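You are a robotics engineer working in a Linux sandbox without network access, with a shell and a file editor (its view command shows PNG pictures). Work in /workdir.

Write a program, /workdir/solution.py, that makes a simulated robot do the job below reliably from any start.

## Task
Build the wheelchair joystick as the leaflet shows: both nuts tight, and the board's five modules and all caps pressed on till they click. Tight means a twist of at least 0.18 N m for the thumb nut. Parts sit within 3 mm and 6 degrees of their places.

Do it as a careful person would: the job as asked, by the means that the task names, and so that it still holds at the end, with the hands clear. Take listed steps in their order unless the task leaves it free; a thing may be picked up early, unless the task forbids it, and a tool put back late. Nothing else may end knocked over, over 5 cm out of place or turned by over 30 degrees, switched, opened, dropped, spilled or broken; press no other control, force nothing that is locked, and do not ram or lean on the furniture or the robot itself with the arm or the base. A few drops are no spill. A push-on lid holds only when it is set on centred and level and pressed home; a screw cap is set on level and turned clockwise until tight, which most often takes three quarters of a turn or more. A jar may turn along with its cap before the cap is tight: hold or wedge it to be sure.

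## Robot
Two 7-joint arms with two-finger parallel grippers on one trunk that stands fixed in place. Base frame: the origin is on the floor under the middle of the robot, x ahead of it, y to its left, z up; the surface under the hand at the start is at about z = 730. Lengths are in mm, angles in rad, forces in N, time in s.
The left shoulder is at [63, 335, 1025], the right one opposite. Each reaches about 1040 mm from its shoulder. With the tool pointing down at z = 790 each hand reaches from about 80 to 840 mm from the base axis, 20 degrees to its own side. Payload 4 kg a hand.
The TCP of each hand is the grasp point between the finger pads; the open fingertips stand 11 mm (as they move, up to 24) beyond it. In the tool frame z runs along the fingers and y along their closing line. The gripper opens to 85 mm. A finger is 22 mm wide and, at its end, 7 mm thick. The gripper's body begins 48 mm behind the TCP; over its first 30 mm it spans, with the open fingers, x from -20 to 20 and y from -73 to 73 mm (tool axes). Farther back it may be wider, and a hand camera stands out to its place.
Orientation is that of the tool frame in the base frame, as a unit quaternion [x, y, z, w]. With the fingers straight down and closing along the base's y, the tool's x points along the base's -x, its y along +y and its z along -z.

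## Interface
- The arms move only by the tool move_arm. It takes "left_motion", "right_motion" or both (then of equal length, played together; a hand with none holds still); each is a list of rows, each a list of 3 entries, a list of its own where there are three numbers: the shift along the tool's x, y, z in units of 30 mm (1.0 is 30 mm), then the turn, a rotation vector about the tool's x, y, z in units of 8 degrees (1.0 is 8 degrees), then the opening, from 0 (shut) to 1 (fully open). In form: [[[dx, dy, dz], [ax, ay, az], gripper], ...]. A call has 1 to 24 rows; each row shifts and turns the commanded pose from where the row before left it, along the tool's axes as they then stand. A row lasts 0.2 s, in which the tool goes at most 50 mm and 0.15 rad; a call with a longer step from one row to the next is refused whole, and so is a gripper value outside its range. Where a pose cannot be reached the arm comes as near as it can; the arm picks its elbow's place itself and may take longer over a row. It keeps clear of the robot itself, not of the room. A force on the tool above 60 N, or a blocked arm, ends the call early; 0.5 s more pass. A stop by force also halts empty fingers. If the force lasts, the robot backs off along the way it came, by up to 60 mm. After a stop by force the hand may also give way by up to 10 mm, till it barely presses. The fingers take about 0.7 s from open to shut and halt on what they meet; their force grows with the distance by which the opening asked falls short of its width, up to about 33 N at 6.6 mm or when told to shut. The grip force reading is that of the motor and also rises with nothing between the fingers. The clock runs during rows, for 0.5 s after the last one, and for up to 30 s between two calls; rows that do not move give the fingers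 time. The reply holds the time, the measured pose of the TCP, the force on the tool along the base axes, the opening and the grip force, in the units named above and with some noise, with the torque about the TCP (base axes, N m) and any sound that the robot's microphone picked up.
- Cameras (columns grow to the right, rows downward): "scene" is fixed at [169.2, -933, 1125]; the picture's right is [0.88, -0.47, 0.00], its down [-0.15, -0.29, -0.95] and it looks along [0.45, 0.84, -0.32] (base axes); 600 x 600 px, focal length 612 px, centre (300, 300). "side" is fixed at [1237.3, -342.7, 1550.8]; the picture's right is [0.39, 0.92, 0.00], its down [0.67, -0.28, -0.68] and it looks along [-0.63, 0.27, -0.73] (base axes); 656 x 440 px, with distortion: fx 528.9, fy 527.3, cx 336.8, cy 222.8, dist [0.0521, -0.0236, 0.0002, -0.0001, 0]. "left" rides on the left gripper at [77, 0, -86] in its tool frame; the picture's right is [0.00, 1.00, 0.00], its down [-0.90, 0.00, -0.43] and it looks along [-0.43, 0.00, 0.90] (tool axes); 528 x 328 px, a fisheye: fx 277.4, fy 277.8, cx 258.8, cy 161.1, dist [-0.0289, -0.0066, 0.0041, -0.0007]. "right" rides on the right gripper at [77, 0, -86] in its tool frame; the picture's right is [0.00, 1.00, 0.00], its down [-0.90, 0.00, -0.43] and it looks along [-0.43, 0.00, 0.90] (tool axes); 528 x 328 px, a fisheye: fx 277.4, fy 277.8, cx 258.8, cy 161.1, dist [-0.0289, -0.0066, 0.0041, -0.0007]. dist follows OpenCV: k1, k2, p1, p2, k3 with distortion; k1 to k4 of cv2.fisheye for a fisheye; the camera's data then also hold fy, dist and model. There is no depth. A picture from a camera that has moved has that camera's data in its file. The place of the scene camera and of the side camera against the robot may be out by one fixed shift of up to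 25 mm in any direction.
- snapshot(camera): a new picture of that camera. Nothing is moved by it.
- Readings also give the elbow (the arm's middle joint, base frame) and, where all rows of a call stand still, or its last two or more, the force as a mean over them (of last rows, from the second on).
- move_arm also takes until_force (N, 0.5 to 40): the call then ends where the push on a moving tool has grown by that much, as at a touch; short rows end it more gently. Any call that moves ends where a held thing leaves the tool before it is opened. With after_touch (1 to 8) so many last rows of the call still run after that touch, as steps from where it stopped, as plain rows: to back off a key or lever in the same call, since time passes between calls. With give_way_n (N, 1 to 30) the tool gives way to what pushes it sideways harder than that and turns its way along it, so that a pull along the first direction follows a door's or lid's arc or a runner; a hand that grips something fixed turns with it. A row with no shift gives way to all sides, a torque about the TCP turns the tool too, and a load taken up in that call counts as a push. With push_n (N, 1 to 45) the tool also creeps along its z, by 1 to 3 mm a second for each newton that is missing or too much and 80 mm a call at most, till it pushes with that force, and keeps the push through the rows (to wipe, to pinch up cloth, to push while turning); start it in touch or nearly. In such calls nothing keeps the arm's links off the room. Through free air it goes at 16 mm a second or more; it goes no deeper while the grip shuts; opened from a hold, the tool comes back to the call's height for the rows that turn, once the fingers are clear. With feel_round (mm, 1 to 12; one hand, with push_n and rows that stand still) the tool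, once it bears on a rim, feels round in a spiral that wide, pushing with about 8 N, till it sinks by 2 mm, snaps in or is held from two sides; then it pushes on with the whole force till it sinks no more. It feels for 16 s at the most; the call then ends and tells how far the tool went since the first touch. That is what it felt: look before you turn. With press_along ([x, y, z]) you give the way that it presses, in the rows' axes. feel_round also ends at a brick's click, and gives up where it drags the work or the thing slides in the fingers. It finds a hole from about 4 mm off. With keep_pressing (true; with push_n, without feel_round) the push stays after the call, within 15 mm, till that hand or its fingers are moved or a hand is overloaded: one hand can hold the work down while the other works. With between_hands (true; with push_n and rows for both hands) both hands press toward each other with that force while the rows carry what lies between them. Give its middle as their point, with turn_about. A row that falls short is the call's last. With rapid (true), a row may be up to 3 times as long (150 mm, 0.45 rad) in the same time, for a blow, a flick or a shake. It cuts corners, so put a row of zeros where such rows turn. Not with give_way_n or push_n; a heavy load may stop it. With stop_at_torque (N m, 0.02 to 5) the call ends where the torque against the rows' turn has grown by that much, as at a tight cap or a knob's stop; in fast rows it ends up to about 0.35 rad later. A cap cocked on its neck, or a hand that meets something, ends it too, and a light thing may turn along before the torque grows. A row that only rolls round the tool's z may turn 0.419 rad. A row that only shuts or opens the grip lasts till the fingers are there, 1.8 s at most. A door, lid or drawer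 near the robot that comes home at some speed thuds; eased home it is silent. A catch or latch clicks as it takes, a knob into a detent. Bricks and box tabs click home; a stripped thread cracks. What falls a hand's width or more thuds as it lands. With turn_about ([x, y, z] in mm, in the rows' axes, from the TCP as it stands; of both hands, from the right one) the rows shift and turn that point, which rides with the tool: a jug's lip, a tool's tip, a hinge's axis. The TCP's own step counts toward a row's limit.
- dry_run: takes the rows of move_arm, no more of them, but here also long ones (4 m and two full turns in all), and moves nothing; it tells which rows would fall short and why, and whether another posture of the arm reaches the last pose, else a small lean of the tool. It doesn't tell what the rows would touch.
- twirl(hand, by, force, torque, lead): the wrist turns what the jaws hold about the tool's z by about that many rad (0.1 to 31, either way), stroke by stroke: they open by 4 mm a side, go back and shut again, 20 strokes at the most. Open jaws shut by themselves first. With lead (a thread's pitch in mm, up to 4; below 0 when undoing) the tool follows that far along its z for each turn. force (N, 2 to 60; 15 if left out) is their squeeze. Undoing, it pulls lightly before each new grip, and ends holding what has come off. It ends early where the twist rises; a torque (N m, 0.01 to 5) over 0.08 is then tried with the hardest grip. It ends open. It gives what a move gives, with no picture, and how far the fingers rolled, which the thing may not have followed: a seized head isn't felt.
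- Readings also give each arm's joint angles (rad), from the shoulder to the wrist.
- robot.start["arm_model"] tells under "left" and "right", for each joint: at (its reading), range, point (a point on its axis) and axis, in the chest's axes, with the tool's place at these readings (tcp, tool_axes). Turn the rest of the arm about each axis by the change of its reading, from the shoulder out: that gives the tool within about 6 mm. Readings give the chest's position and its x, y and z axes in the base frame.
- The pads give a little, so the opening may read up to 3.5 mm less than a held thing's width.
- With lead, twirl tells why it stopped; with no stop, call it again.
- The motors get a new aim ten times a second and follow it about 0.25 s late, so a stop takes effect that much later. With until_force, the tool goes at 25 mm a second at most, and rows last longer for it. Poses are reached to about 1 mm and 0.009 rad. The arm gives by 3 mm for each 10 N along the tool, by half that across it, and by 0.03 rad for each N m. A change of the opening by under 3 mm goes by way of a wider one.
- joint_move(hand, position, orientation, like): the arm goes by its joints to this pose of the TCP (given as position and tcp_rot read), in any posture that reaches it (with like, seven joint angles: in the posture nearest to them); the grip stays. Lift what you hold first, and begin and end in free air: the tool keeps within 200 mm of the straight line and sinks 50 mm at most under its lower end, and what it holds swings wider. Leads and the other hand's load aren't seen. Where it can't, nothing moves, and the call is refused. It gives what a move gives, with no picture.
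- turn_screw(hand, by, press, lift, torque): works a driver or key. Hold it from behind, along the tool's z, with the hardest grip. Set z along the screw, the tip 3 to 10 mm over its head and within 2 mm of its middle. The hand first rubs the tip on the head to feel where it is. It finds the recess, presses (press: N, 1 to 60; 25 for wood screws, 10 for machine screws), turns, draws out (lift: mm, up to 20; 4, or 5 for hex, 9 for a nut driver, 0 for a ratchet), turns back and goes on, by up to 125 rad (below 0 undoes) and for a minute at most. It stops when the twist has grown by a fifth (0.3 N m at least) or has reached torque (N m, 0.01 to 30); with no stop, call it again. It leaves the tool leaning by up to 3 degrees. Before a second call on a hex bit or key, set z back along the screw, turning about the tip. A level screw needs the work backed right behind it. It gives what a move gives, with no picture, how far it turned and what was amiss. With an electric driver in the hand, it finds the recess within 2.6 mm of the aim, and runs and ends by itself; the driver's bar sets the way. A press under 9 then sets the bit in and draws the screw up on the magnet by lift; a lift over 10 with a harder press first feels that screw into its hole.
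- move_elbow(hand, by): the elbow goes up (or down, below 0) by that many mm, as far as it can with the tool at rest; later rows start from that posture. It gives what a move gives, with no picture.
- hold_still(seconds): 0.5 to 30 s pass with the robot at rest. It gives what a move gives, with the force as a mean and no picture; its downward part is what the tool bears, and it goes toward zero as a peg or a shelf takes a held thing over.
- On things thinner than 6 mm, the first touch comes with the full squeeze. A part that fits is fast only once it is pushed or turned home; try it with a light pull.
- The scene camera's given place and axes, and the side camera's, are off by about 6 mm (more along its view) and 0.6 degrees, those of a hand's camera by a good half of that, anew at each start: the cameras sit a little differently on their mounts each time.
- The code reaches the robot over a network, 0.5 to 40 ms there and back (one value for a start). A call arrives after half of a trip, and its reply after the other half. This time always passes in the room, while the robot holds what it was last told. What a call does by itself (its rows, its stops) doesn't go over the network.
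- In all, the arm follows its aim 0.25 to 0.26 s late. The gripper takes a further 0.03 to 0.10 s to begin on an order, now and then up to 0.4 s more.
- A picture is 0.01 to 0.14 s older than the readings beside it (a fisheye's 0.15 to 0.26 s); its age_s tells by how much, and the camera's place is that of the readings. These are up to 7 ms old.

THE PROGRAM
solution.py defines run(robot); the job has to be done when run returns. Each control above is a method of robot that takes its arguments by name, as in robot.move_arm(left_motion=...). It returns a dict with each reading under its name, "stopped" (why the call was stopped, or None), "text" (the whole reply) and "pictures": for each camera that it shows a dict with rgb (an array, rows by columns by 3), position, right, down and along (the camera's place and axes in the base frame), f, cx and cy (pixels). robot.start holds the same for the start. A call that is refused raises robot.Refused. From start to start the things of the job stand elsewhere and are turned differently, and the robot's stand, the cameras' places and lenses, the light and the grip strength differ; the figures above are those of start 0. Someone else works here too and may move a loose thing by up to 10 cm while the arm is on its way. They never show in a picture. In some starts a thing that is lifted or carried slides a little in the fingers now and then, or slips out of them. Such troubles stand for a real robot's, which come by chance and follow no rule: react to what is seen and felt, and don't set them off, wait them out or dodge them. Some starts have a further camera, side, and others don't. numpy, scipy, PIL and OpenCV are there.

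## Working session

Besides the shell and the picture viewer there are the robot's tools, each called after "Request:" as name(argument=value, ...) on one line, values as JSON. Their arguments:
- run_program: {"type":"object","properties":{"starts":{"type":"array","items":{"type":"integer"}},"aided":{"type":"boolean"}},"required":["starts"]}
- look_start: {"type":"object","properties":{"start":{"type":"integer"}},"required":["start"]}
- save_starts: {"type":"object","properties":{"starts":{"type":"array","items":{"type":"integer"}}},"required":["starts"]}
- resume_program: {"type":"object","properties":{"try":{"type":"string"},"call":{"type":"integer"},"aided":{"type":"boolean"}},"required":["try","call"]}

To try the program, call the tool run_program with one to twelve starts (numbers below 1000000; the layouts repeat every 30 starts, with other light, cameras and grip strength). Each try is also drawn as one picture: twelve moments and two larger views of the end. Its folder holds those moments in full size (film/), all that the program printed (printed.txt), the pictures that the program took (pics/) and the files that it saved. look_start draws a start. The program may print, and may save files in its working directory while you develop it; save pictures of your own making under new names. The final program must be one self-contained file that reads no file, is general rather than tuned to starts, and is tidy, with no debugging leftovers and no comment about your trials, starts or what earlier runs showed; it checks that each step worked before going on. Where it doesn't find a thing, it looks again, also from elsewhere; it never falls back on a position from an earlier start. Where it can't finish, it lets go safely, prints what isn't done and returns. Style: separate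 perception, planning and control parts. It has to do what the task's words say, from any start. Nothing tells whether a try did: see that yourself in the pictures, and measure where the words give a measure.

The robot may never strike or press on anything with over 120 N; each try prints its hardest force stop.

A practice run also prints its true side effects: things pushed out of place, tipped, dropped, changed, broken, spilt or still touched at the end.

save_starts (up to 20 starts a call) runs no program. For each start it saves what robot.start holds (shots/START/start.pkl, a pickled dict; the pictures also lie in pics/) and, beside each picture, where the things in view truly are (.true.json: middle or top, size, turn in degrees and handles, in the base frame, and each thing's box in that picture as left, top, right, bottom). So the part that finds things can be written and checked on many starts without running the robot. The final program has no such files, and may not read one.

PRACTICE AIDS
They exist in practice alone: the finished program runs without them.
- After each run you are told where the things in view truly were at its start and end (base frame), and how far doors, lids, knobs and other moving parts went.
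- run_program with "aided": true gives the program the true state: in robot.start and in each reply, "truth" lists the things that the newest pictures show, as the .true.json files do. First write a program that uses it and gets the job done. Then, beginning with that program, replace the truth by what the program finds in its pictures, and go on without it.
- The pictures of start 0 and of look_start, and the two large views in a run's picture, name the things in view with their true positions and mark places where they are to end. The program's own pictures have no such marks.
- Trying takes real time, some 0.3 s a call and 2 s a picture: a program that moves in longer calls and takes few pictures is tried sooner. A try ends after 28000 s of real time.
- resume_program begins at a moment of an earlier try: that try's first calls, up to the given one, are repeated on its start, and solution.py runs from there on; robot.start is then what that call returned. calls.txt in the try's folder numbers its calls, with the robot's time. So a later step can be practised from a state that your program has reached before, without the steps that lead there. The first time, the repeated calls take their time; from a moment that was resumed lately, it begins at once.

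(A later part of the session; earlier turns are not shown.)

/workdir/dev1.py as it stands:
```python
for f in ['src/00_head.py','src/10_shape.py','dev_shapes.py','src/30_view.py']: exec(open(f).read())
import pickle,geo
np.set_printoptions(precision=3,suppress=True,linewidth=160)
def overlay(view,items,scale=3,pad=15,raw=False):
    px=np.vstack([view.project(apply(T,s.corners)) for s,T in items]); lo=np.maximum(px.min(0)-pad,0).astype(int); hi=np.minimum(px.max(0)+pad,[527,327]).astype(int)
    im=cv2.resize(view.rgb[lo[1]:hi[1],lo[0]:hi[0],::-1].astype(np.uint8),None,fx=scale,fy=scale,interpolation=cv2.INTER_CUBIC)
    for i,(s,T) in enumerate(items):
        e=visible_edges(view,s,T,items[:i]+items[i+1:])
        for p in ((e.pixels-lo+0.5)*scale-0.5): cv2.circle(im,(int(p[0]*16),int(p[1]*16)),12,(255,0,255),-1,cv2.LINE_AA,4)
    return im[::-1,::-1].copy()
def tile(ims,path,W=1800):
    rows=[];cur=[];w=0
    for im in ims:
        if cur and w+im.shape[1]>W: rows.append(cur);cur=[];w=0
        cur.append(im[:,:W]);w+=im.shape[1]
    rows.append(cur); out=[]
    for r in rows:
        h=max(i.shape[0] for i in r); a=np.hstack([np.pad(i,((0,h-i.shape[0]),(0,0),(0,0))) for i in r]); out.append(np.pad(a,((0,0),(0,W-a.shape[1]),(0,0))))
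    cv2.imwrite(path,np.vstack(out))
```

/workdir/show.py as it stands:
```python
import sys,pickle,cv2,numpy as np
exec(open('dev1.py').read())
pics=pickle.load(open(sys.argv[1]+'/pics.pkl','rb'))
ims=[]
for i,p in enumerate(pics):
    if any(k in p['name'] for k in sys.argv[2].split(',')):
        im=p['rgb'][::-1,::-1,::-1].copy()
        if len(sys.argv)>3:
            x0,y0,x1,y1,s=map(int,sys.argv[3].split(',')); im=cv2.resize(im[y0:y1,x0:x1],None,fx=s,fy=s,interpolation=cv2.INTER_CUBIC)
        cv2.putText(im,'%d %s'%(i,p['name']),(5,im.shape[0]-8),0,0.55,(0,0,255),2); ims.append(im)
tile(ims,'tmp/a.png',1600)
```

Request:
run_program(starts=[30,31,32,33,34,35,36,37,38,39,40,41], aided=true)

```text
start 30: the program ran to its end; ended at 23 s after 13 calls; force stops 0; side effects: none; picture: runs/010_start30/film.png
truly, at the start (base frame, mm): joystick base middle [645.0, -92.0, 760.0], turned -4.0 degrees; stick unit middle [445.0, -74.0, 777.0], turned 95.0 degrees; centring cone middle [611.0, -250.0, 736.0], turned -3.0 degrees; stick gaiter middle [779.0, -460.0, 745.0], turned 114.0 degrees; gaiter ring middle [563.0, -326.0, 735.0], turned 33.0 degrees; goalpost handle middle [590.0, -530.0, 748.0], turned 86.0 degrees; circuit board middle [597.0, 217.0, 748.0], turned -97.0 degrees; joystick cover middle [725.0, 162.0, 752.0], turned -94.0 degrees; handle cap middle [641.0, -420.0, 739.0], turned -87.0 degrees; plug-in fuse middle [643.0, 317.0, 739.0], turned 146.0 degrees; radio module middle [782.0, 385.0, 740.0], turned -128.0 degrees; buzzer middle [420.0, 280.0, 738.0], turned 16.0 degrees; relay middle [519.0, 70.0, 739.0], turned -83.0 degrees; display middle [604.0, 13.0, 744.0], turned 96.0 degrees; thumb nut middle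 [503.0, -21.0, 737.0], turned -95.0 degrees; thumb nut middle [429.0, -169.0, 737.0], turned -159.0 degrees
truly, at the end (base frame, mm): joystick base middle [645.0, -92.0, 760.0], turned -4.0 degrees; stick unit middle [445.0, -74.0, 777.0], turned 95.0 degrees; centring cone middle [611.0, -250.0, 736.0], turned -3.0 degrees; stick gaiter middle [779.0, -460.0, 745.0], turned 114.0 degrees; gaiter ring middle [563.0, -326.0, 735.0], turned 33.0 degrees; goalpost handle middle [590.0, -530.0, 748.0], turned 86.0 degrees; circuit board middle [597.0, 217.0, 748.0], turned -97.0 degrees; joystick cover middle [725.0, 162.0, 752.0], turned -94.0 degrees; handle cap middle [641.0, -420.0, 739.0], turned -87.0 degrees; plug-in fuse middle [643.0, 317.0, 739.0], turned 146.0 degrees; radio module middle [782.0, 385.0, 740.0], turned -128.0 degrees; buzzer middle [420.0, 280.0, 738.0], turned 16.0 degrees; relay middle [519.0, 70.0, 739.0], turned -83.0 degrees; display middle [604.0, 13.0, 744.0], turned 96.0 degrees; thumb nut middle [503.0, -21.0, 737.0], turned -95.0 degrees; thumb nut middle [429.0, -169.0, 737.0], turned -159.0 degrees
right [-0.054  0.435  0.218  1.258 -0.091  1.459  1.833]
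left [ 0.667  0.716 -0.024  0.773  0.012  1.653  0.89 ]
left [ 0.265  0.562  0.007  1.045 -0.005  1.532  1.314]
left [-0.168  0.424  0.04   1.272 -0.017  1.445  1.778]
right [ 0.346  0.555  0.159  1.056 -0.084  1.534  1.365]
right [ 0.719  0.724  0.136  0.75  -0.089  1.67   0.944]
wall 1797872640.5435932 1797872669.708294

start 31: the program ran to its end; ended at 19 s after 12 calls; force stops 0; side effects: none; picture: runs/010_start31/film.png
truly, at the start (base frame, mm): joystick base middle [614.0, -35.0, 760.0], turned -97.0 degrees; stick unit middle [529.0, 387.0, 777.0], turned 109.0 degrees; centring cone middle [726.0, -107.0, 736.0], turned 33.0 degrees; stick gaiter middle [469.0, -188.0, 745.0], turned 93.0 degrees; gaiter ring middle [565.0, -530.0, 735.0], turned -102.0 degrees; goalpost handle middle [719.0, -214.0, 748.0], turned -173.0 degrees; circuit board middle [477.0, 206.0, 748.0], turned -90.0 degrees; joystick cover middle [720.0, 170.0, 752.0], turned -92.0 degrees; handle cap middle [565.0, -429.0, 739.0], turned -89.0 degrees; plug-in fuse middle [431.0, 378.0, 739.0], turned 40.0 degrees; radio module middle [630.0, 340.0, 740.0], turned -154.0 degrees; buzzer middle [878.0, 90.0, 738.0], turned 2.0 degrees; relay middle [733.0, 403.0, 739.0], turned -31.0 degrees; display middle [429.0, 335.0, 744.0], turned 180.0 degrees; thumb nut middle [654.0, -382.0, 737.0], turned -129.0 degrees; thumb nut middle [739.0, -33.0, 737.0], turned -157.0 degrees
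truly, at the end (base frame, mm): joystick base middle [614.0, -35.0, 760.0], turned -97.0 degrees; stick unit middle [529.0, 387.0, 777.0], turned 109.0 degrees; centring cone middle [726.0, -107.0, 736.0], turned 33.0 degrees; stick gaiter middle [469.0, -188.0, 745.0], turned 93.0 degrees; gaiter ring middle [565.0, -530.0, 735.0], turned -102.0 degrees; goalpost handle middle [719.0, -214.0, 748.0], turned -173.0 degrees; circuit board middle [477.0, 206.0, 748.0], turned -90.0 degrees; joystick cover middle [720.0, 170.0, 752.0], turned -92.0 degrees; handle cap middle [565.0, -429.0, 739.0], turned -89.0 degrees; plug-in fuse middle [431.0, 378.0, 739.0], turned 40.0 degrees; radio module middle [630.0, 340.0, 740.0], turned -154.0 degrees; buzzer middle [878.0, 90.0, 738.0], turned 2.0 degrees; relay middle [733.0, 403.0, 739.0], turned -31.0 degrees; display middle [429.0, 335.0, 744.0], turned 180.0 degrees; thumb nut middle [654.0, -382.0, 737.0], turned -129.0 degrees; thumb nut middle [739.0, -33.0, 737.0], turned -157.0 degrees
right [-0.689  0.586 -0.934  1.237  0.459  1.532  1.396]
left [ 0.607  0.728 -0.182  0.757  0.119  1.665  0.84 ]
left [ 0.168  0.576 -0.183  1.033  0.101  1.543  1.25 ]
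left [-0.279  0.435 -0.15   1.26   0.065  1.45   1.702]
right [-0.119  0.691 -0.862  1.026  0.504  1.614  0.983]
right [ 0.424  0.819 -0.789  0.74   0.552  1.733  0.642]
wall 1797872639.598546 1797872666.59873

start 32: the program ran to its end; ended at 24 s after 13 calls; force stops 0; side effects: none; picture: runs/010_start32/film.png
truly, at the start (base frame, mm): joystick base middle [650.0, -119.0, 760.0], turned -93.0 degrees; stick unit middle [515.0, -28.0, 777.0], turned 135.0 degrees; centring cone middle [728.0, -80.0, 736.0], turned 85.0 degrees; stick gaiter middle [451.0, -185.0, 745.0], turned -56.0 degrees; gaiter ring middle [600.0, -457.0, 735.0], turned -90.0 degrees; goalpost handle middle [438.0, -479.0, 748.0], turned 115.0 degrees; circuit board middle [547.0, 190.0, 748.0], turned -86.0 degrees; joystick cover middle [656.0, 146.0, 752.0], turned -84.0 degrees; handle cap middle [713.0, -368.0, 739.0], turned 87.0 degrees; plug-in fuse middle [402.0, 403.0, 739.0], turned 20.0 degrees; radio module middle [741.0, 100.0, 740.0], turned -80.0 degrees; buzzer middle [586.0, 17.0, 738.0], turned -175.0 degrees; relay middle [511.0, 288.0, 739.0], turned 124.0 degrees; display middle [475.0, 99.0, 744.0], turned 166.0 degrees; thumb nut middle [498.0, -258.0, 737.0], turned 50.0 degrees; thumb nut middle [544.0, -363.0, 737.0], turned 8.0 degrees
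truly, at the end (base frame, mm): joystick base middle [650.0, -119.0, 760.0], turned -93.0 degrees; stick unit middle [515.0, -28.0, 777.0], turned 135.0 degrees; centring cone middle [728.0, -80.0, 736.0], turned 85.0 degrees; stick gaiter middle [451.0, -185.0, 745.0], turned -56.0 degrees; gaiter ring middle [600.0, -457.0, 735.0], turned -90.0 degrees; goalpost handle middle [438.0, -479.0, 748.0], turned 115.0 degrees; circuit board middle [547.0, 190.0, 748.0], turned -86.0 degrees; joystick cover middle [656.0, 146.0, 752.0], turned -84.0 degrees; handle cap middle [713.0, -368.0, 739.0], turned 87.0 degrees; plug-in fuse middle [402.0, 403.0, 739.0], turned 20.0 degrees; radio module middle [741.0, 100.0, 740.0], turned -80.0 degrees; buzzer middle [586.0, 17.0, 738.0], turned -175.0 degrees; relay middle [511.0, 288.0, 739.0], turned 124.0 degrees; display middle [475.0, 99.0, 744.0], turned 166.0 degrees; thumb nut middle [498.0, -258.0, 737.0], turned 50.0 degrees; thumb nut middle [544.0, -363.0, 737.0], turned 8.0 degrees
right [-0.056  0.426  0.213  1.272 -0.087  1.447  1.833]
left [ 0.571  0.737 -0.29   0.757  0.192  1.667  0.799]
left [ 0.112  0.583 -0.293  1.031  0.159  1.548  1.208]
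left [-0.342  0.445 -0.264  1.262  0.115  1.443  1.658]
right [ 0.337  0.56   0.154  1.051 -0.082  1.539  1.368]
right [ 0.709  0.719  0.096  0.759 -0.065  1.66   0.929]
wall 1797872601.6060817 1797872633.4600053

start 33: the program ran to its end; ended at 19 s after 12 calls; force stops 0; side effects: none; picture: runs/010_start33/film.png
truly, at the start (base frame, mm): joystick base middle [654.0, -46.0, 760.0], turned -92.0 degrees; stick unit middle [522.0, 3.0, 777.0], turned 4.0 degrees; centring cone middle [489.0, -67.0, 736.0], turned -153.0 degrees; stick gaiter middle [497.0, -234.0, 745.0], turned 173.0 degrees; gaiter ring middle [762.0, -70.0, 735.0], turned 56.0 degrees; goalpost handle middle [863.0, -379.0, 748.0], turned -172.0 degrees; circuit board middle [635.0, 256.0, 748.0], turned -103.0 degrees; joystick cover middle [824.0, 221.0, 752.0], turned -168.0 degrees; handle cap middle [507.0, -123.0, 739.0], turned -109.0 degrees; plug-in fuse middle [469.0, 154.0, 739.0], turned -142.0 degrees; radio module middle [647.0, 372.0, 740.0], turned 142.0 degrees; buzzer middle [504.0, 255.0, 738.0], turned -99.0 degrees; relay middle [635.0, 125.0, 739.0], turned -54.0 degrees; display middle [554.0, 260.0, 744.0], turned -156.0 degrees; thumb nut middle [649.0, -219.0, 737.0], turned -174.0 degrees; thumb nut middle [784.0, -546.0, 737.0], turned 39.0 degrees
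truly, at the end (base frame, mm): joystick base middle [654.0, -46.0, 760.0], turned -92.0 degrees; stick unit middle [522.0, 3.0, 777.0], turned 4.0 degrees; centring cone middle [489.0, -67.0, 736.0], turned -153.0 degrees; stick gaiter middle [497.0, -234.0, 745.0], turned 173.0 degrees; gaiter ring middle [762.0, -70.0, 735.0], turned 56.0 degrees; goalpost handle middle [863.0, -379.0, 748.0], turned -172.0 degrees; circuit board middle [635.0, 256.0, 748.0], turned -103.0 degrees; joystick cover middle [824.0, 221.0, 752.0], turned -168.0 degrees; handle cap middle [507.0, -123.0, 739.0], turned -109.0 degrees; plug-in fuse middle [469.0, 154.0, 739.0], turned -142.0 degrees; radio module middle [647.0, 372.0, 740.0], turned 142.0 degrees; buzzer middle [504.0, 255.0, 738.0], turned -99.0 degrees; relay middle [635.0, 125.0, 739.0], turned -54.0 degrees; display middle [554.0, 260.0, 744.0], turned -156.0 degrees; thumb nut middle [649.0, -219.0, 737.0], turned -174.0 degrees; thumb nut middle [784.0, -546.0, 737.0], turned 39.0 degrees
right [-0.525  0.497 -0.588  1.239  0.267  1.482  1.545]
left [ 0.616  0.731 -0.155  0.75   0.103  1.669  0.853]
left [ 0.18   0.567 -0.159  1.049  0.082  1.531  1.251]
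left [-0.244  0.438 -0.093  1.255  0.04   1.452  1.726]
right [-0.01   0.618 -0.565  1.035  0.318  1.562  1.103]
right [ 0.492  0.768 -0.546  0.747  0.375  1.695  0.717]
wall 1797872562.731563 1797872593.120229

start 34: the program ran to its end; ended at 19 s after 12 calls; force stops 0; side effects: none; picture: runs/010_start34/film.png
truly, at the start (base frame, mm): joystick base middle [583.0, -76.0, 760.0], turned 59.0 degrees; stick unit middle [432.0, -78.0, 777.0], turned -35.0 degrees; centring cone middle [469.0, 268.0, 736.0], turned -170.0 degrees; stick gaiter middle [762.0, -279.0, 745.0], turned -91.0 degrees; gaiter ring middle [704.0, -360.0, 735.0], turned 61.0 degrees; goalpost handle middle [875.0, -297.0, 748.0], turned 120.0 degrees; circuit board middle [609.0, 273.0, 748.0], turned -77.0 degrees; joystick cover middle [842.0, 285.0, 752.0], turned 15.0 degrees; handle cap middle [753.0, 8.0, 739.0], turned -14.0 degrees; plug-in fuse middle [397.0, 166.0, 739.0], turned -18.0 degrees; radio module middle [614.0, 387.0, 740.0], turned 34.0 degrees; buzzer middle [563.0, 104.0, 738.0], turned 116.0 degrees; relay middle [613.0, 174.0, 739.0], turned -39.0 degrees; display middle [659.0, 395.0, 744.0], turned 125.0 degrees; thumb nut middle [439.0, -17.0, 737.0], turned 50.0 degrees; thumb nut middle [654.0, -240.0, 737.0], turned 26.0 degrees
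truly, at the end (base frame, mm): joystick base middle [583.0, -76.0, 760.0], turned 59.0 degrees; stick unit middle [432.0, -78.0, 777.0], turned -35.0 degrees; centring cone middle [469.0, 268.0, 736.0], turned -170.0 degrees; stick gaiter middle [762.0, -279.0, 745.0], turned -91.0 degrees; gaiter ring middle [704.0, -360.0, 735.0], turned 61.0 degrees; goalpost handle middle [875.0, -297.0, 748.0], turned 120.0 degrees; circuit board middle [609.0, 273.0, 748.0], turned -77.0 degrees; joystick cover middle [842.0, 285.0, 752.0], turned 15.0 degrees; handle cap middle [753.0, 8.0, 739.0], turned -14.0 degrees; plug-in fuse middle [397.0, 166.0, 739.0], turned -18.0 degrees; radio module middle [614.0, 387.0, 740.0], turned 34.0 degrees; buzzer middle [563.0, 104.0, 738.0], turned 116.0 degrees; relay middle [613.0, 174.0, 739.0], turned -39.0 degrees; display middle [659.0, 395.0, 744.0], turned 125.0 degrees; thumb nut middle [439.0, -17.0, 737.0], turned 50.0 degrees; thumb nut middle [654.0, -240.0, 737.0], turned 26.0 degrees
right [-0.586  0.522 -0.707  1.241  0.33   1.492  1.491]
left [ 0.586  0.74  -0.251  0.74   0.168  1.679  0.817]
left [ 0.133  0.571 -0.253  1.054  0.14   1.529  1.216]
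left [-0.321  0.447 -0.222  1.255  0.096  1.45   1.679]
right [-0.054  0.651 -0.688  1.028  0.394  1.581  1.049]
right [ 0.45   0.784 -0.654  0.752  0.447  1.703  0.691]
wall 1797872563.5142765 1797872593.7042427

start 35: the program ran to its end; ended at 19 s after 12 calls; force stops 0; side effects: none; picture: runs/010_start35/film.png
truly, at the start (base frame, mm): joystick base middle [503.0, 45.0, 760.0], turned -109.0 degrees; stick unit middle [392.0, 36.0, 777.0], turned 30.0 degrees; centring cone middle [632.0, -2.0, 736.0], turned -41.0 degrees; stick gaiter middle [661.0, -302.0, 745.0], turned 9.0 degrees; gaiter ring middle [576.0, -166.0, 735.0], turned 99.0 degrees; goalpost handle middle [571.0, -361.0, 748.0], turned -112.0 degrees; circuit board middle [523.0, 250.0, 748.0], turned -102.0 degrees; joystick cover middle [694.0, 273.0, 752.0], turned -89.0 degrees; handle cap middle [376.0, -243.0, 739.0], turned -107.0 degrees; plug-in fuse middle [541.0, 492.0, 739.0], turned 177.0 degrees; radio module middle [735.0, 87.0, 740.0], turned -99.0 degrees; buzzer middle [789.0, 280.0, 738.0], turned -32.0 degrees; relay middle [520.0, 401.0, 739.0], turned -50.0 degrees; display middle [411.0, 342.0, 744.0], turned 21.0 degrees; thumb nut middle [553.0, -256.0, 737.0], turned -118.0 degrees; thumb nut middle [744.0, -77.0, 737.0], turned -78.0 degrees
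truly, at the end (base frame, mm): joystick base middle [503.0, 45.0, 760.0], turned -109.0 degrees; stick unit middle [392.0, 36.0, 777.0], turned 30.0 degrees; centring cone middle [632.0, -2.0, 736.0], turned -41.0 degrees; stick gaiter middle [661.0, -302.0, 745.0], turned 9.0 degrees; gaiter ring middle [576.0, -166.0, 735.0], turned 99.0 degrees; goalpost handle middle [571.0, -361.0, 748.0], turned -112.0 degrees; circuit board middle [523.0, 250.0, 748.0], turned -102.0 degrees; joystick cover middle [694.0, 273.0, 752.0], turned -89.0 degrees; handle cap middle [376.0, -243.0, 739.0], turned -107.0 degrees; plug-in fuse middle [541.0, 492.0, 739.0], turned 177.0 degrees; radio module middle [735.0, 87.0, 740.0], turned -99.0 degrees; buzzer middle [789.0, 280.0, 738.0], turned -32.0 degrees; relay middle [520.0, 401.0, 739.0], turned -50.0 degrees; display middle [411.0, 342.0, 744.0], turned 21.0 degrees; thumb nut middle [553.0, -256.0, 737.0], turned -118.0 degrees; thumb nut middle [744.0, -77.0, 737.0], turned -78.0 degrees
right [-0.443  0.471 -0.433  1.244  0.19   1.466  1.609]
left [ 0.623  0.724 -0.143  0.764  0.093  1.656  0.852]
left [ 0.185  0.567 -0.145  1.045  0.077  1.534  1.264]
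left [-0.232  0.426 -0.066  1.26   0.03   1.456  1.74 ]
right [ 0.045  0.602 -0.442  1.035  0.244  1.55   1.152]
right [ 0.536  0.763 -0.412  0.724  0.283  1.693  0.757]
wall 1797872639.998337 1797872665.2540574

start 36: the program ran to its end; ended at 24 s after 13 calls; force stops 0; side effects: none; picture: runs/010_start36/film.png
truly, at the start (base frame, mm): joystick base middle [515.0, -170.0, 760.0], turned -82.0 degrees; stick unit middle [459.0, 226.0, 777.0], turned 12.0 degrees; centring cone middle [396.0, -119.0, 736.0], turned 6.0 degrees; stick gaiter middle [408.0, -274.0, 745.0], turned -173.0 degrees; gaiter ring middle [400.0, -182.0, 735.0], turned -99.0 degrees; goalpost handle middle [475.0, -468.0, 748.0], turned 87.0 degrees; circuit board middle [516.0, 81.0, 748.0], turned -82.0 degrees; joystick cover middle [657.0, 137.0, 752.0], turned -87.0 degrees; handle cap middle [550.0, -335.0, 739.0], turned 5.0 degrees; plug-in fuse middle [376.0, -47.0, 739.0], turned 67.0 degrees; radio module middle [453.0, 278.0, 740.0], turned -94.0 degrees; buzzer middle [566.0, 255.0, 738.0], turned -70.0 degrees; relay middle [746.0, 162.0, 739.0], turned -114.0 degrees; display middle [399.0, 24.0, 744.0], turned 67.0 degrees; thumb nut middle [669.0, -628.0, 737.0], turned 97.0 degrees; thumb nut middle [633.0, -263.0, 737.0], turned 37.0 degrees
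truly, at the end (base frame, mm): joystick base middle [515.0, -170.0, 760.0], turned -82.0 degrees; stick unit middle [459.0, 226.0, 777.0], turned 12.0 degrees; centring cone middle [396.0, -119.0, 736.0], turned 6.0 degrees; stick gaiter middle [408.0, -274.0, 745.0], turned -173.0 degrees; gaiter ring middle [400.0, -182.0, 735.0], turned -99.0 degrees; goalpost handle middle [475.0, -468.0, 748.0], turned 87.0 degrees; circuit board middle [516.0, 81.0, 748.0], turned -82.0 degrees; joystick cover middle [657.0, 137.0, 752.0], turned -87.0 degrees; handle cap middle [550.0, -335.0, 739.0], turned 5.0 degrees; plug-in fuse middle [376.0, -47.0, 739.0], turned 67.0 degrees; radio module middle [453.0, 278.0, 740.0], turned -94.0 degrees; buzzer middle [566.0, 255.0, 738.0], turned -70.0 degrees; relay middle [746.0, 162.0, 739.0], turned -114.0 degrees; display middle [399.0, 24.0, 744.0], turned 67.0 degrees; thumb nut middle [669.0, -628.0, 737.0], turned 97.0 degrees; thumb nut middle [633.0, -263.0, 737.0], turned 37.0 degrees
right [-0.188  0.429 -0.002  1.265  0.003  1.442  1.756]
left [ 0.651  0.724 -0.058  0.752  0.037  1.669  0.878]
left [ 0.246  0.562 -0.026  1.047  0.014  1.527  1.302]
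left [-0.185  0.433  0.005  1.255 -0.003  1.452  1.759]
right [ 0.22   0.567 -0.077  1.044  0.038  1.532  1.281]
right [ 0.649  0.723 -0.072  0.763  0.047  1.66   0.874]
wall 1797872562.6922846 1797872599.1914954

start 37: the program ran to its end; ended at 19 s after 12 calls; force stops 0; side effects: none; picture: runs/010_start37/film.png
truly, at the start (base frame, mm): joystick base middle [618.0, -103.0, 760.0], turned -79.0 degrees; stick unit middle [508.0, 18.0, 777.0], turned -1.0 degrees; centring cone middle [498.0, 88.0, 736.0], turned -177.0 degrees; stick gaiter middle [690.0, -413.0, 745.0], turned -133.0 degrees; gaiter ring middle [688.0, -307.0, 735.0], turned 141.0 degrees; goalpost handle middle [464.0, -465.0, 748.0], turned -86.0 degrees; circuit board middle [564.0, 249.0, 748.0], turned -62.0 degrees; joystick cover middle [690.0, 186.0, 752.0], turned 92.0 degrees; handle cap middle [590.0, -293.0, 739.0], turned -131.0 degrees; plug-in fuse middle [473.0, 363.0, 739.0], turned 13.0 degrees; radio module middle [904.0, 215.0, 740.0], turned -46.0 degrees; buzzer middle [436.0, 250.0, 738.0], turned -155.0 degrees; relay middle [432.0, 88.0, 739.0], turned 100.0 degrees; display middle [692.0, 448.0, 744.0], turned 127.0 degrees; thumb nut middle [732.0, -58.0, 737.0], turned 128.0 degrees; thumb nut middle [735.0, -155.0, 737.0], turned -142.0 degrees
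truly, at the end (base frame, mm): joystick base middle [618.0, -103.0, 760.0], turned -79.0 degrees; stick unit middle [508.0, 18.0, 777.0], turned -1.0 degrees; centring cone middle [498.0, 88.0, 736.0], turned -177.0 degrees; stick gaiter middle [690.0, -413.0, 745.0], turned -133.0 degrees; gaiter ring middle [688.0, -307.0, 735.0], turned 141.0 degrees; goalpost handle middle [464.0, -465.0, 748.0], turned -86.0 degrees; circuit board middle [564.0, 249.0, 748.0], turned -62.0 degrees; joystick cover middle [690.0, 186.0, 752.0], turned 92.0 degrees; handle cap middle [590.0, -293.0, 739.0], turned -131.0 degrees; plug-in fuse middle [473.0, 363.0, 739.0], turned 13.0 degrees; radio module middle [904.0, 215.0, 740.0], turned -46.0 degrees; buzzer middle [436.0, 250.0, 738.0], turned -155.0 degrees; relay middle [432.0, 88.0, 739.0], turned 100.0 degrees; display middle [692.0, 448.0, 744.0], turned 127.0 degrees; thumb nut middle [732.0, -58.0, 737.0], turned 128.0 degrees; thumb nut middle [735.0, -155.0, 737.0], turned -142.0 degrees
right [-0.661  0.572 -0.887  1.232  0.436  1.531  1.412]
left [ 0.67   0.721 -0.01   0.757  0.003  1.663  0.89 ]
left [ 0.274  0.565  0.028  1.028 -0.017  1.548  1.318]
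left [-0.148  0.428  0.056  1.262 -0.023  1.452  1.773]
right [-0.12   0.688 -0.85   1.033  0.494  1.604  0.99 ]
right [ 0.426  0.815 -0.784  0.738  0.545  1.73   0.642]
wall 1797872598.2374032 1797872627.5284896

start 38: the program ran to its end; ended at 24 s after 13 calls; force stops 0; side effects: none; picture: runs/010_start38/film.png
truly, at the start (base frame, mm): joystick base middle [506.0, -24.0, 760.0], turned -90.0 degrees; stick unit middle [676.0, 4.0, 777.0], turned 20.0 degrees; centring cone middle [327.0, -20.0, 736.0], turned -75.0 degrees; stick gaiter middle [341.0, -242.0, 745.0], turned -145.0 degrees; gaiter ring middle [416.0, -459.0, 735.0], turned 57.0 degrees; goalpost handle middle [814.0, -354.0, 748.0], turned -150.0 degrees; circuit board middle [454.0, 266.0, 748.0], turned -86.0 degrees; joystick cover middle [628.0, 188.0, 752.0], turned 71.0 degrees; handle cap middle [584.0, -252.0, 739.0], turned 93.0 degrees; plug-in fuse middle [588.0, 396.0, 739.0], turned 122.0 degrees; radio module middle [467.0, 442.0, 740.0], turned -140.0 degrees; buzzer middle [618.0, 433.0, 738.0], turned 174.0 degrees; relay middle [511.0, 140.0, 739.0], turned -78.0 degrees; display middle [550.0, 351.0, 744.0], turned 165.0 degrees; thumb nut middle [406.0, -4.0, 737.0], turned 104.0 degrees; thumb nut middle [460.0, -260.0, 737.0], turned 156.0 degrees
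truly, at the end (base frame, mm): joystick base middle [506.0, -24.0, 760.0], turned -90.0 degrees; stick unit middle [676.0, 4.0, 777.0], turned 20.0 degrees; centring cone middle [327.0, -20.0, 736.0], turned -75.0 degrees; stick gaiter middle [341.0, -242.0, 745.0], turned -145.0 degrees; gaiter ring middle [416.0, -459.0, 735.0], turned 57.0 degrees; goalpost handle middle [814.0, -354.0, 748.0], turned -150.0 degrees; circuit board middle [454.0, 266.0, 748.0], turned -86.0 degrees; joystick cover middle [628.0, 188.0, 752.0], turned 71.0 degrees; handle cap middle [584.0, -252.0, 739.0], turned 93.0 degrees; plug-in fuse middle [588.0, 396.0, 739.0], turned 122.0 degrees; radio module middle [467.0, 442.0, 740.0], turned -140.0 degrees; buzzer middle [618.0, 433.0, 738.0], turned 174.0 degrees; relay middle [511.0, 140.0, 739.0], turned -78.0 degrees; display middle [550.0, 351.0, 744.0], turned 165.0 degrees; thumb nut middle [406.0, -4.0, 737.0], turned 104.0 degrees; thumb nut middle [460.0, -260.0, 737.0], turned 156.0 degrees
right [-0.079  0.429  0.18   1.265 -0.075  1.452  1.82 ]
left [ 0.644  0.726 -0.087  0.756  0.058  1.665  0.866]
left [ 0.232  0.56  -0.054  1.049  0.026  1.531  1.292]
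left [-0.202  0.436 -0.023  1.253  0.007  1.452  1.752]
right [ 0.326  0.557  0.124  1.049 -0.065  1.536  1.351]
right [ 0.714  0.716  0.106  0.766 -0.07   1.662  0.932]
wall 1797872563.791854 1797872598.4434886

start 39: the program ran to its end; ended at 24 s after 13 calls; force stops 0; side effects: none; picture: runs/010_start39/film.png
truly, at the start (base frame, mm): joystick base middle [450.0, 65.0, 760.0], turned 124.0 degrees; stick unit middle [312.0, 72.0, 777.0], turned 59.0 degrees; centring cone middle [607.0, 34.0, 736.0], turned -77.0 degrees; stick gaiter middle [543.0, -102.0, 745.0], turned 92.0 degrees; gaiter ring middle [464.0, -405.0, 735.0], turned -86.0 degrees; goalpost handle middle [620.0, -174.0, 748.0], turned 34.0 degrees; circuit board middle [392.0, 374.0, 748.0], turned -68.0 degrees; joystick cover middle [743.0, 373.0, 752.0], turned -176.0 degrees; handle cap middle [409.0, -116.0, 739.0], turned 90.0 degrees; plug-in fuse middle [466.0, 520.0, 739.0], turned 56.0 degrees; radio module middle [363.0, 206.0, 740.0], turned 112.0 degrees; buzzer middle [305.0, 306.0, 738.0], turned 21.0 degrees; relay middle [385.0, 247.0, 739.0], turned -138.0 degrees; display middle [437.0, 242.0, 744.0], turned -39.0 degrees; thumb nut middle [680.0, 99.0, 737.0], turned -58.0 degrees; thumb nut middle [629.0, 105.0, 737.0], turned 161.0 degrees
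truly, at the end (base frame, mm): joystick base middle [450.0, 65.0, 760.0], turned 124.0 degrees; stick unit middle [312.0, 72.0, 777.0], turned 59.0 degrees; centring cone middle [607.0, 34.0, 736.0], turned -77.0 degrees; stick gaiter middle [543.0, -102.0, 745.0], turned 92.0 degrees; gaiter ring middle [464.0, -405.0, 735.0], turned -86.0 degrees; goalpost handle middle [620.0, -174.0, 748.0], turned 34.0 degrees; circuit board middle [392.0, 374.0, 748.0], turned -68.0 degrees; joystick cover middle [743.0, 373.0, 752.0], turned -176.0 degrees; handle cap middle [409.0, -116.0, 739.0], turned 90.0 degrees; plug-in fuse middle [466.0, 520.0, 739.0], turned 56.0 degrees; radio module middle [363.0, 206.0, 740.0], turned 112.0 degrees; buzzer middle [305.0, 306.0, 738.0], turned 21.0 degrees; relay middle [385.0, 247.0, 739.0], turned -138.0 degrees; display middle [437.0, 242.0, 744.0], turned -39.0 degrees; thumb nut middle [680.0, 99.0, 737.0], turned -58.0 degrees; thumb nut middle [629.0, 105.0, 737.0], turned 161.0 degrees
right [-0.187  0.433  0.     1.253  0.002  1.454  1.758]
left [ 0.595  0.73  -0.216  0.756  0.145  1.669  0.829]
left [ 0.154  0.576 -0.22   1.042  0.119  1.538  1.229]
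left [-0.305  0.442 -0.19   1.25   0.079  1.454  1.696]
right [ 0.244  0.562 -0.04   1.042  0.024  1.536  1.292]
right [ 0.641  0.731 -0.075  0.745  0.045  1.669  0.878]
wall 1797872602.0994618 1797872634.2494204

start 40: the program ran to its end; ended at 19 s after 12 calls; force stops 0; side effects: none; picture: runs/010_start40/film.png
truly, at the start (base frame, mm): joystick base middle [583.0, 61.0, 760.0], turned 95.0 degrees; stick unit middle [454.0, 199.0, 777.0], turned -25.0 degrees; centring cone middle [443.0, 372.0, 736.0], turned 21.0 degrees; stick gaiter middle [588.0, -207.0, 745.0], turned -89.0 degrees; gaiter ring middle [702.0, -208.0, 735.0], turned -111.0 degrees; goalpost handle middle [683.0, -308.0, 748.0], turned 179.0 degrees; circuit board middle [629.0, 291.0, 748.0], turned -102.0 degrees; joystick cover middle [733.0, 360.0, 752.0], turned -93.0 degrees; handle cap middle [740.0, -40.0, 739.0], turned -93.0 degrees; plug-in fuse middle [477.0, 456.0, 739.0], turned 30.0 degrees; radio module middle [503.0, 119.0, 740.0], turned -169.0 degrees; buzzer middle [559.0, 367.0, 738.0], turned -87.0 degrees; relay middle [479.0, 284.0, 739.0], turned -52.0 degrees; display middle [525.0, 417.0, 744.0], turned -88.0 degrees; thumb nut middle [706.0, 168.0, 737.0], turned -167.0 degrees; thumb nut middle [508.0, 72.0, 737.0], turned 146.0 degrees
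truly, at the end (base frame, mm): joystick base middle [583.0, 61.0, 760.0], turned 95.0 degrees; stick unit middle [454.0, 199.0, 777.0], turned -25.0 degrees; centring cone middle [443.0, 372.0, 736.0], turned 21.0 degrees; stick gaiter middle [588.0, -207.0, 745.0], turned -89.0 degrees; gaiter ring middle [702.0, -208.0, 735.0], turned -111.0 degrees; goalpost handle middle [683.0, -308.0, 748.0], turned 179.0 degrees; circuit board middle [629.0, 291.0, 748.0], turned -102.0 degrees; joystick cover middle [733.0, 360.0, 752.0], turned -93.0 degrees; handle cap middle [740.0, -40.0, 739.0], turned -93.0 degrees; plug-in fuse middle [477.0, 456.0, 739.0], turned 30.0 degrees; radio module middle [503.0, 119.0, 740.0], turned -169.0 degrees; buzzer middle [559.0, 367.0, 738.0], turned -87.0 degrees; relay middle [479.0, 284.0, 739.0], turned -52.0 degrees; display middle [525.0, 417.0, 744.0], turned -88.0 degrees; thumb nut middle [706.0, 168.0, 737.0], turned -167.0 degrees; thumb nut middle [508.0, 72.0, 737.0], turned 146.0 degrees
right [-0.569  0.513 -0.66   1.241  0.302  1.487  1.518]
left [ 0.483  0.771 -0.572  0.747  0.394  1.696  0.71 ]
left [-0.028  0.635 -0.625  1.03   0.354  1.578  1.073]
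left [-0.562  0.513 -0.653  1.243  0.305  1.482  1.515]
right [-0.042  0.641 -0.648  1.021  0.37   1.585  1.072]
right [ 0.487  0.784 -0.585  0.744  0.403  1.695  0.698]
wall 1797872639.3097584 1797872666.2935798

start 41: the program ran to its end; ended at 19 s after 12 calls; force stops 0; side effects: none; picture: runs/010_start41/film.png
truly, at the start (base frame, mm): joystick base middle [443.0, 78.0, 760.0], turned 10.0 degrees; stick unit middle [434.0, 503.0, 777.0], turned -122.0 degrees; centring cone middle [602.0, 25.0, 736.0], turned -112.0 degrees; stick gaiter middle [519.0, -245.0, 745.0], turned -140.0 degrees; gaiter ring middle [479.0, -43.0, 735.0], turned 70.0 degrees; goalpost handle middle [324.0, -405.0, 748.0], turned 173.0 degrees; circuit board middle [465.0, 308.0, 748.0], turned -92.0 degrees; joystick cover middle [621.0, 375.0, 752.0], turned -118.0 degrees; handle cap middle [627.0, -57.0, 739.0], turned -48.0 degrees; plug-in fuse middle [283.0, 177.0, 739.0], turned -55.0 degrees; radio module middle [435.0, 406.0, 740.0], turned -98.0 degrees; buzzer middle [326.0, 185.0, 738.0], turned -87.0 degrees; relay middle [390.0, 393.0, 739.0], turned 159.0 degrees; display middle [349.0, 318.0, 744.0], turned -98.0 degrees; thumb nut middle [295.0, -208.0, 737.0], turned -45.0 degrees; thumb nut middle [488.0, -122.0, 737.0], turned 135.0 degrees
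truly, at the end (base frame, mm): joystick base middle [443.0, 78.0, 760.0], turned 10.0 degrees; stick unit middle [434.0, 503.0, 777.0], turned -122.0 degrees; centring cone middle [602.0, 25.0, 736.0], turned -112.0 degrees; stick gaiter middle [519.0, -245.0, 745.0], turned -140.0 degrees; gaiter ring middle [479.0, -43.0, 735.0], turned 70.0 degrees; goalpost handle middle [324.0, -405.0, 748.0], turned 173.0 degrees; circuit board middle [465.0, 308.0, 748.0], turned -92.0 degrees; joystick cover middle [621.0, 375.0, 752.0], turned -118.0 degrees; handle cap middle [627.0, -57.0, 739.0], turned -48.0 degrees; plug-in fuse middle [283.0, 177.0, 739.0], turned -55.0 degrees; radio module middle [435.0, 406.0, 740.0], turned -98.0 degrees; buzzer middle [326.0, 185.0, 738.0], turned -87.0 degrees; relay middle [390.0, 393.0, 739.0], turned 159.0 degrees; display middle [349.0, 318.0, 744.0], turned -98.0 degrees; thumb nut middle [295.0, -208.0, 737.0], turned -45.0 degrees; thumb nut middle [488.0, -122.0, 737.0], turned 135.0 degrees
right [-0.374  0.45  -0.309  1.255  0.136  1.452  1.649]
left [ 0.565  0.738 -0.302  0.752  0.199  1.67   0.798]
left [ 0.11   0.581 -0.305  1.042  0.166  1.539  1.197]
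left [-0.358  0.452 -0.276  1.251  0.119  1.454  1.665]
right [ 0.101  0.592 -0.342  1.021  0.187  1.56   1.18 ]
right [ 0.553  0.731 -0.333  0.777  0.223  1.653  0.784]
wall 1797872603.5371027 1797872633.2512164
```

```bash
cd /workdir; grep wall runs/*/printed.txt; grep -l "SHORT\|STOP" runs/*/printed.txt
```

```text
runs/010_start30/printed.txt:wall 1797872640.5435932 1797872669.708294
runs/010_start31/printed.txt:wall 1797872639.598546 1797872666.59873
runs/010_start32/printed.txt:wall 1797872601.6060817 1797872633.4600053
runs/010_start33/printed.txt:wall 1797872562.731563 1797872593.120229
runs/010_start34/printed.txt:wall 1797872563.5142765 1797872593.7042427
runs/010_start35/printed.txt:wall 1797872639.998337 1797872665.2540574
runs/010_start36/printed.txt:wall 1797872562.6922846 1797872599.1914954
runs/010_start37/printed.txt:wall 1797872598.2374032 1797872627.5284896
runs/010_start38/printed.txt:wall 1797872563.791854 1797872598.4434886
runs/010_start39/printed.txt:wall 1797872602.0994618 1797872634.2494204
runs/010_start40/printed.txt:wall 1797872639.3097584 1797872666.2935798
runs/010_start41/printed.txt:wall 1797872603.5371027 1797872633.2512164
runs/008_start13/printed.txt
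runs/009_start11/printed.txt
```

```bash
cd /workdir; cat > t7.py <<'E'
exec(open('dev1.py').read())
ims=[]
for s in (31,33,38):
    pics=pickle.load(open(f'runs/010_start{s}/pics.pkl','rb'))
    for i in (3,2,1,5,4,0): ims.append(pics[i]['rgb'][::-1,::-1,::-1].copy())
tile(ims,'tmp/a.png',1590)
E
python3 t7.py
```

```text
(no output)
```

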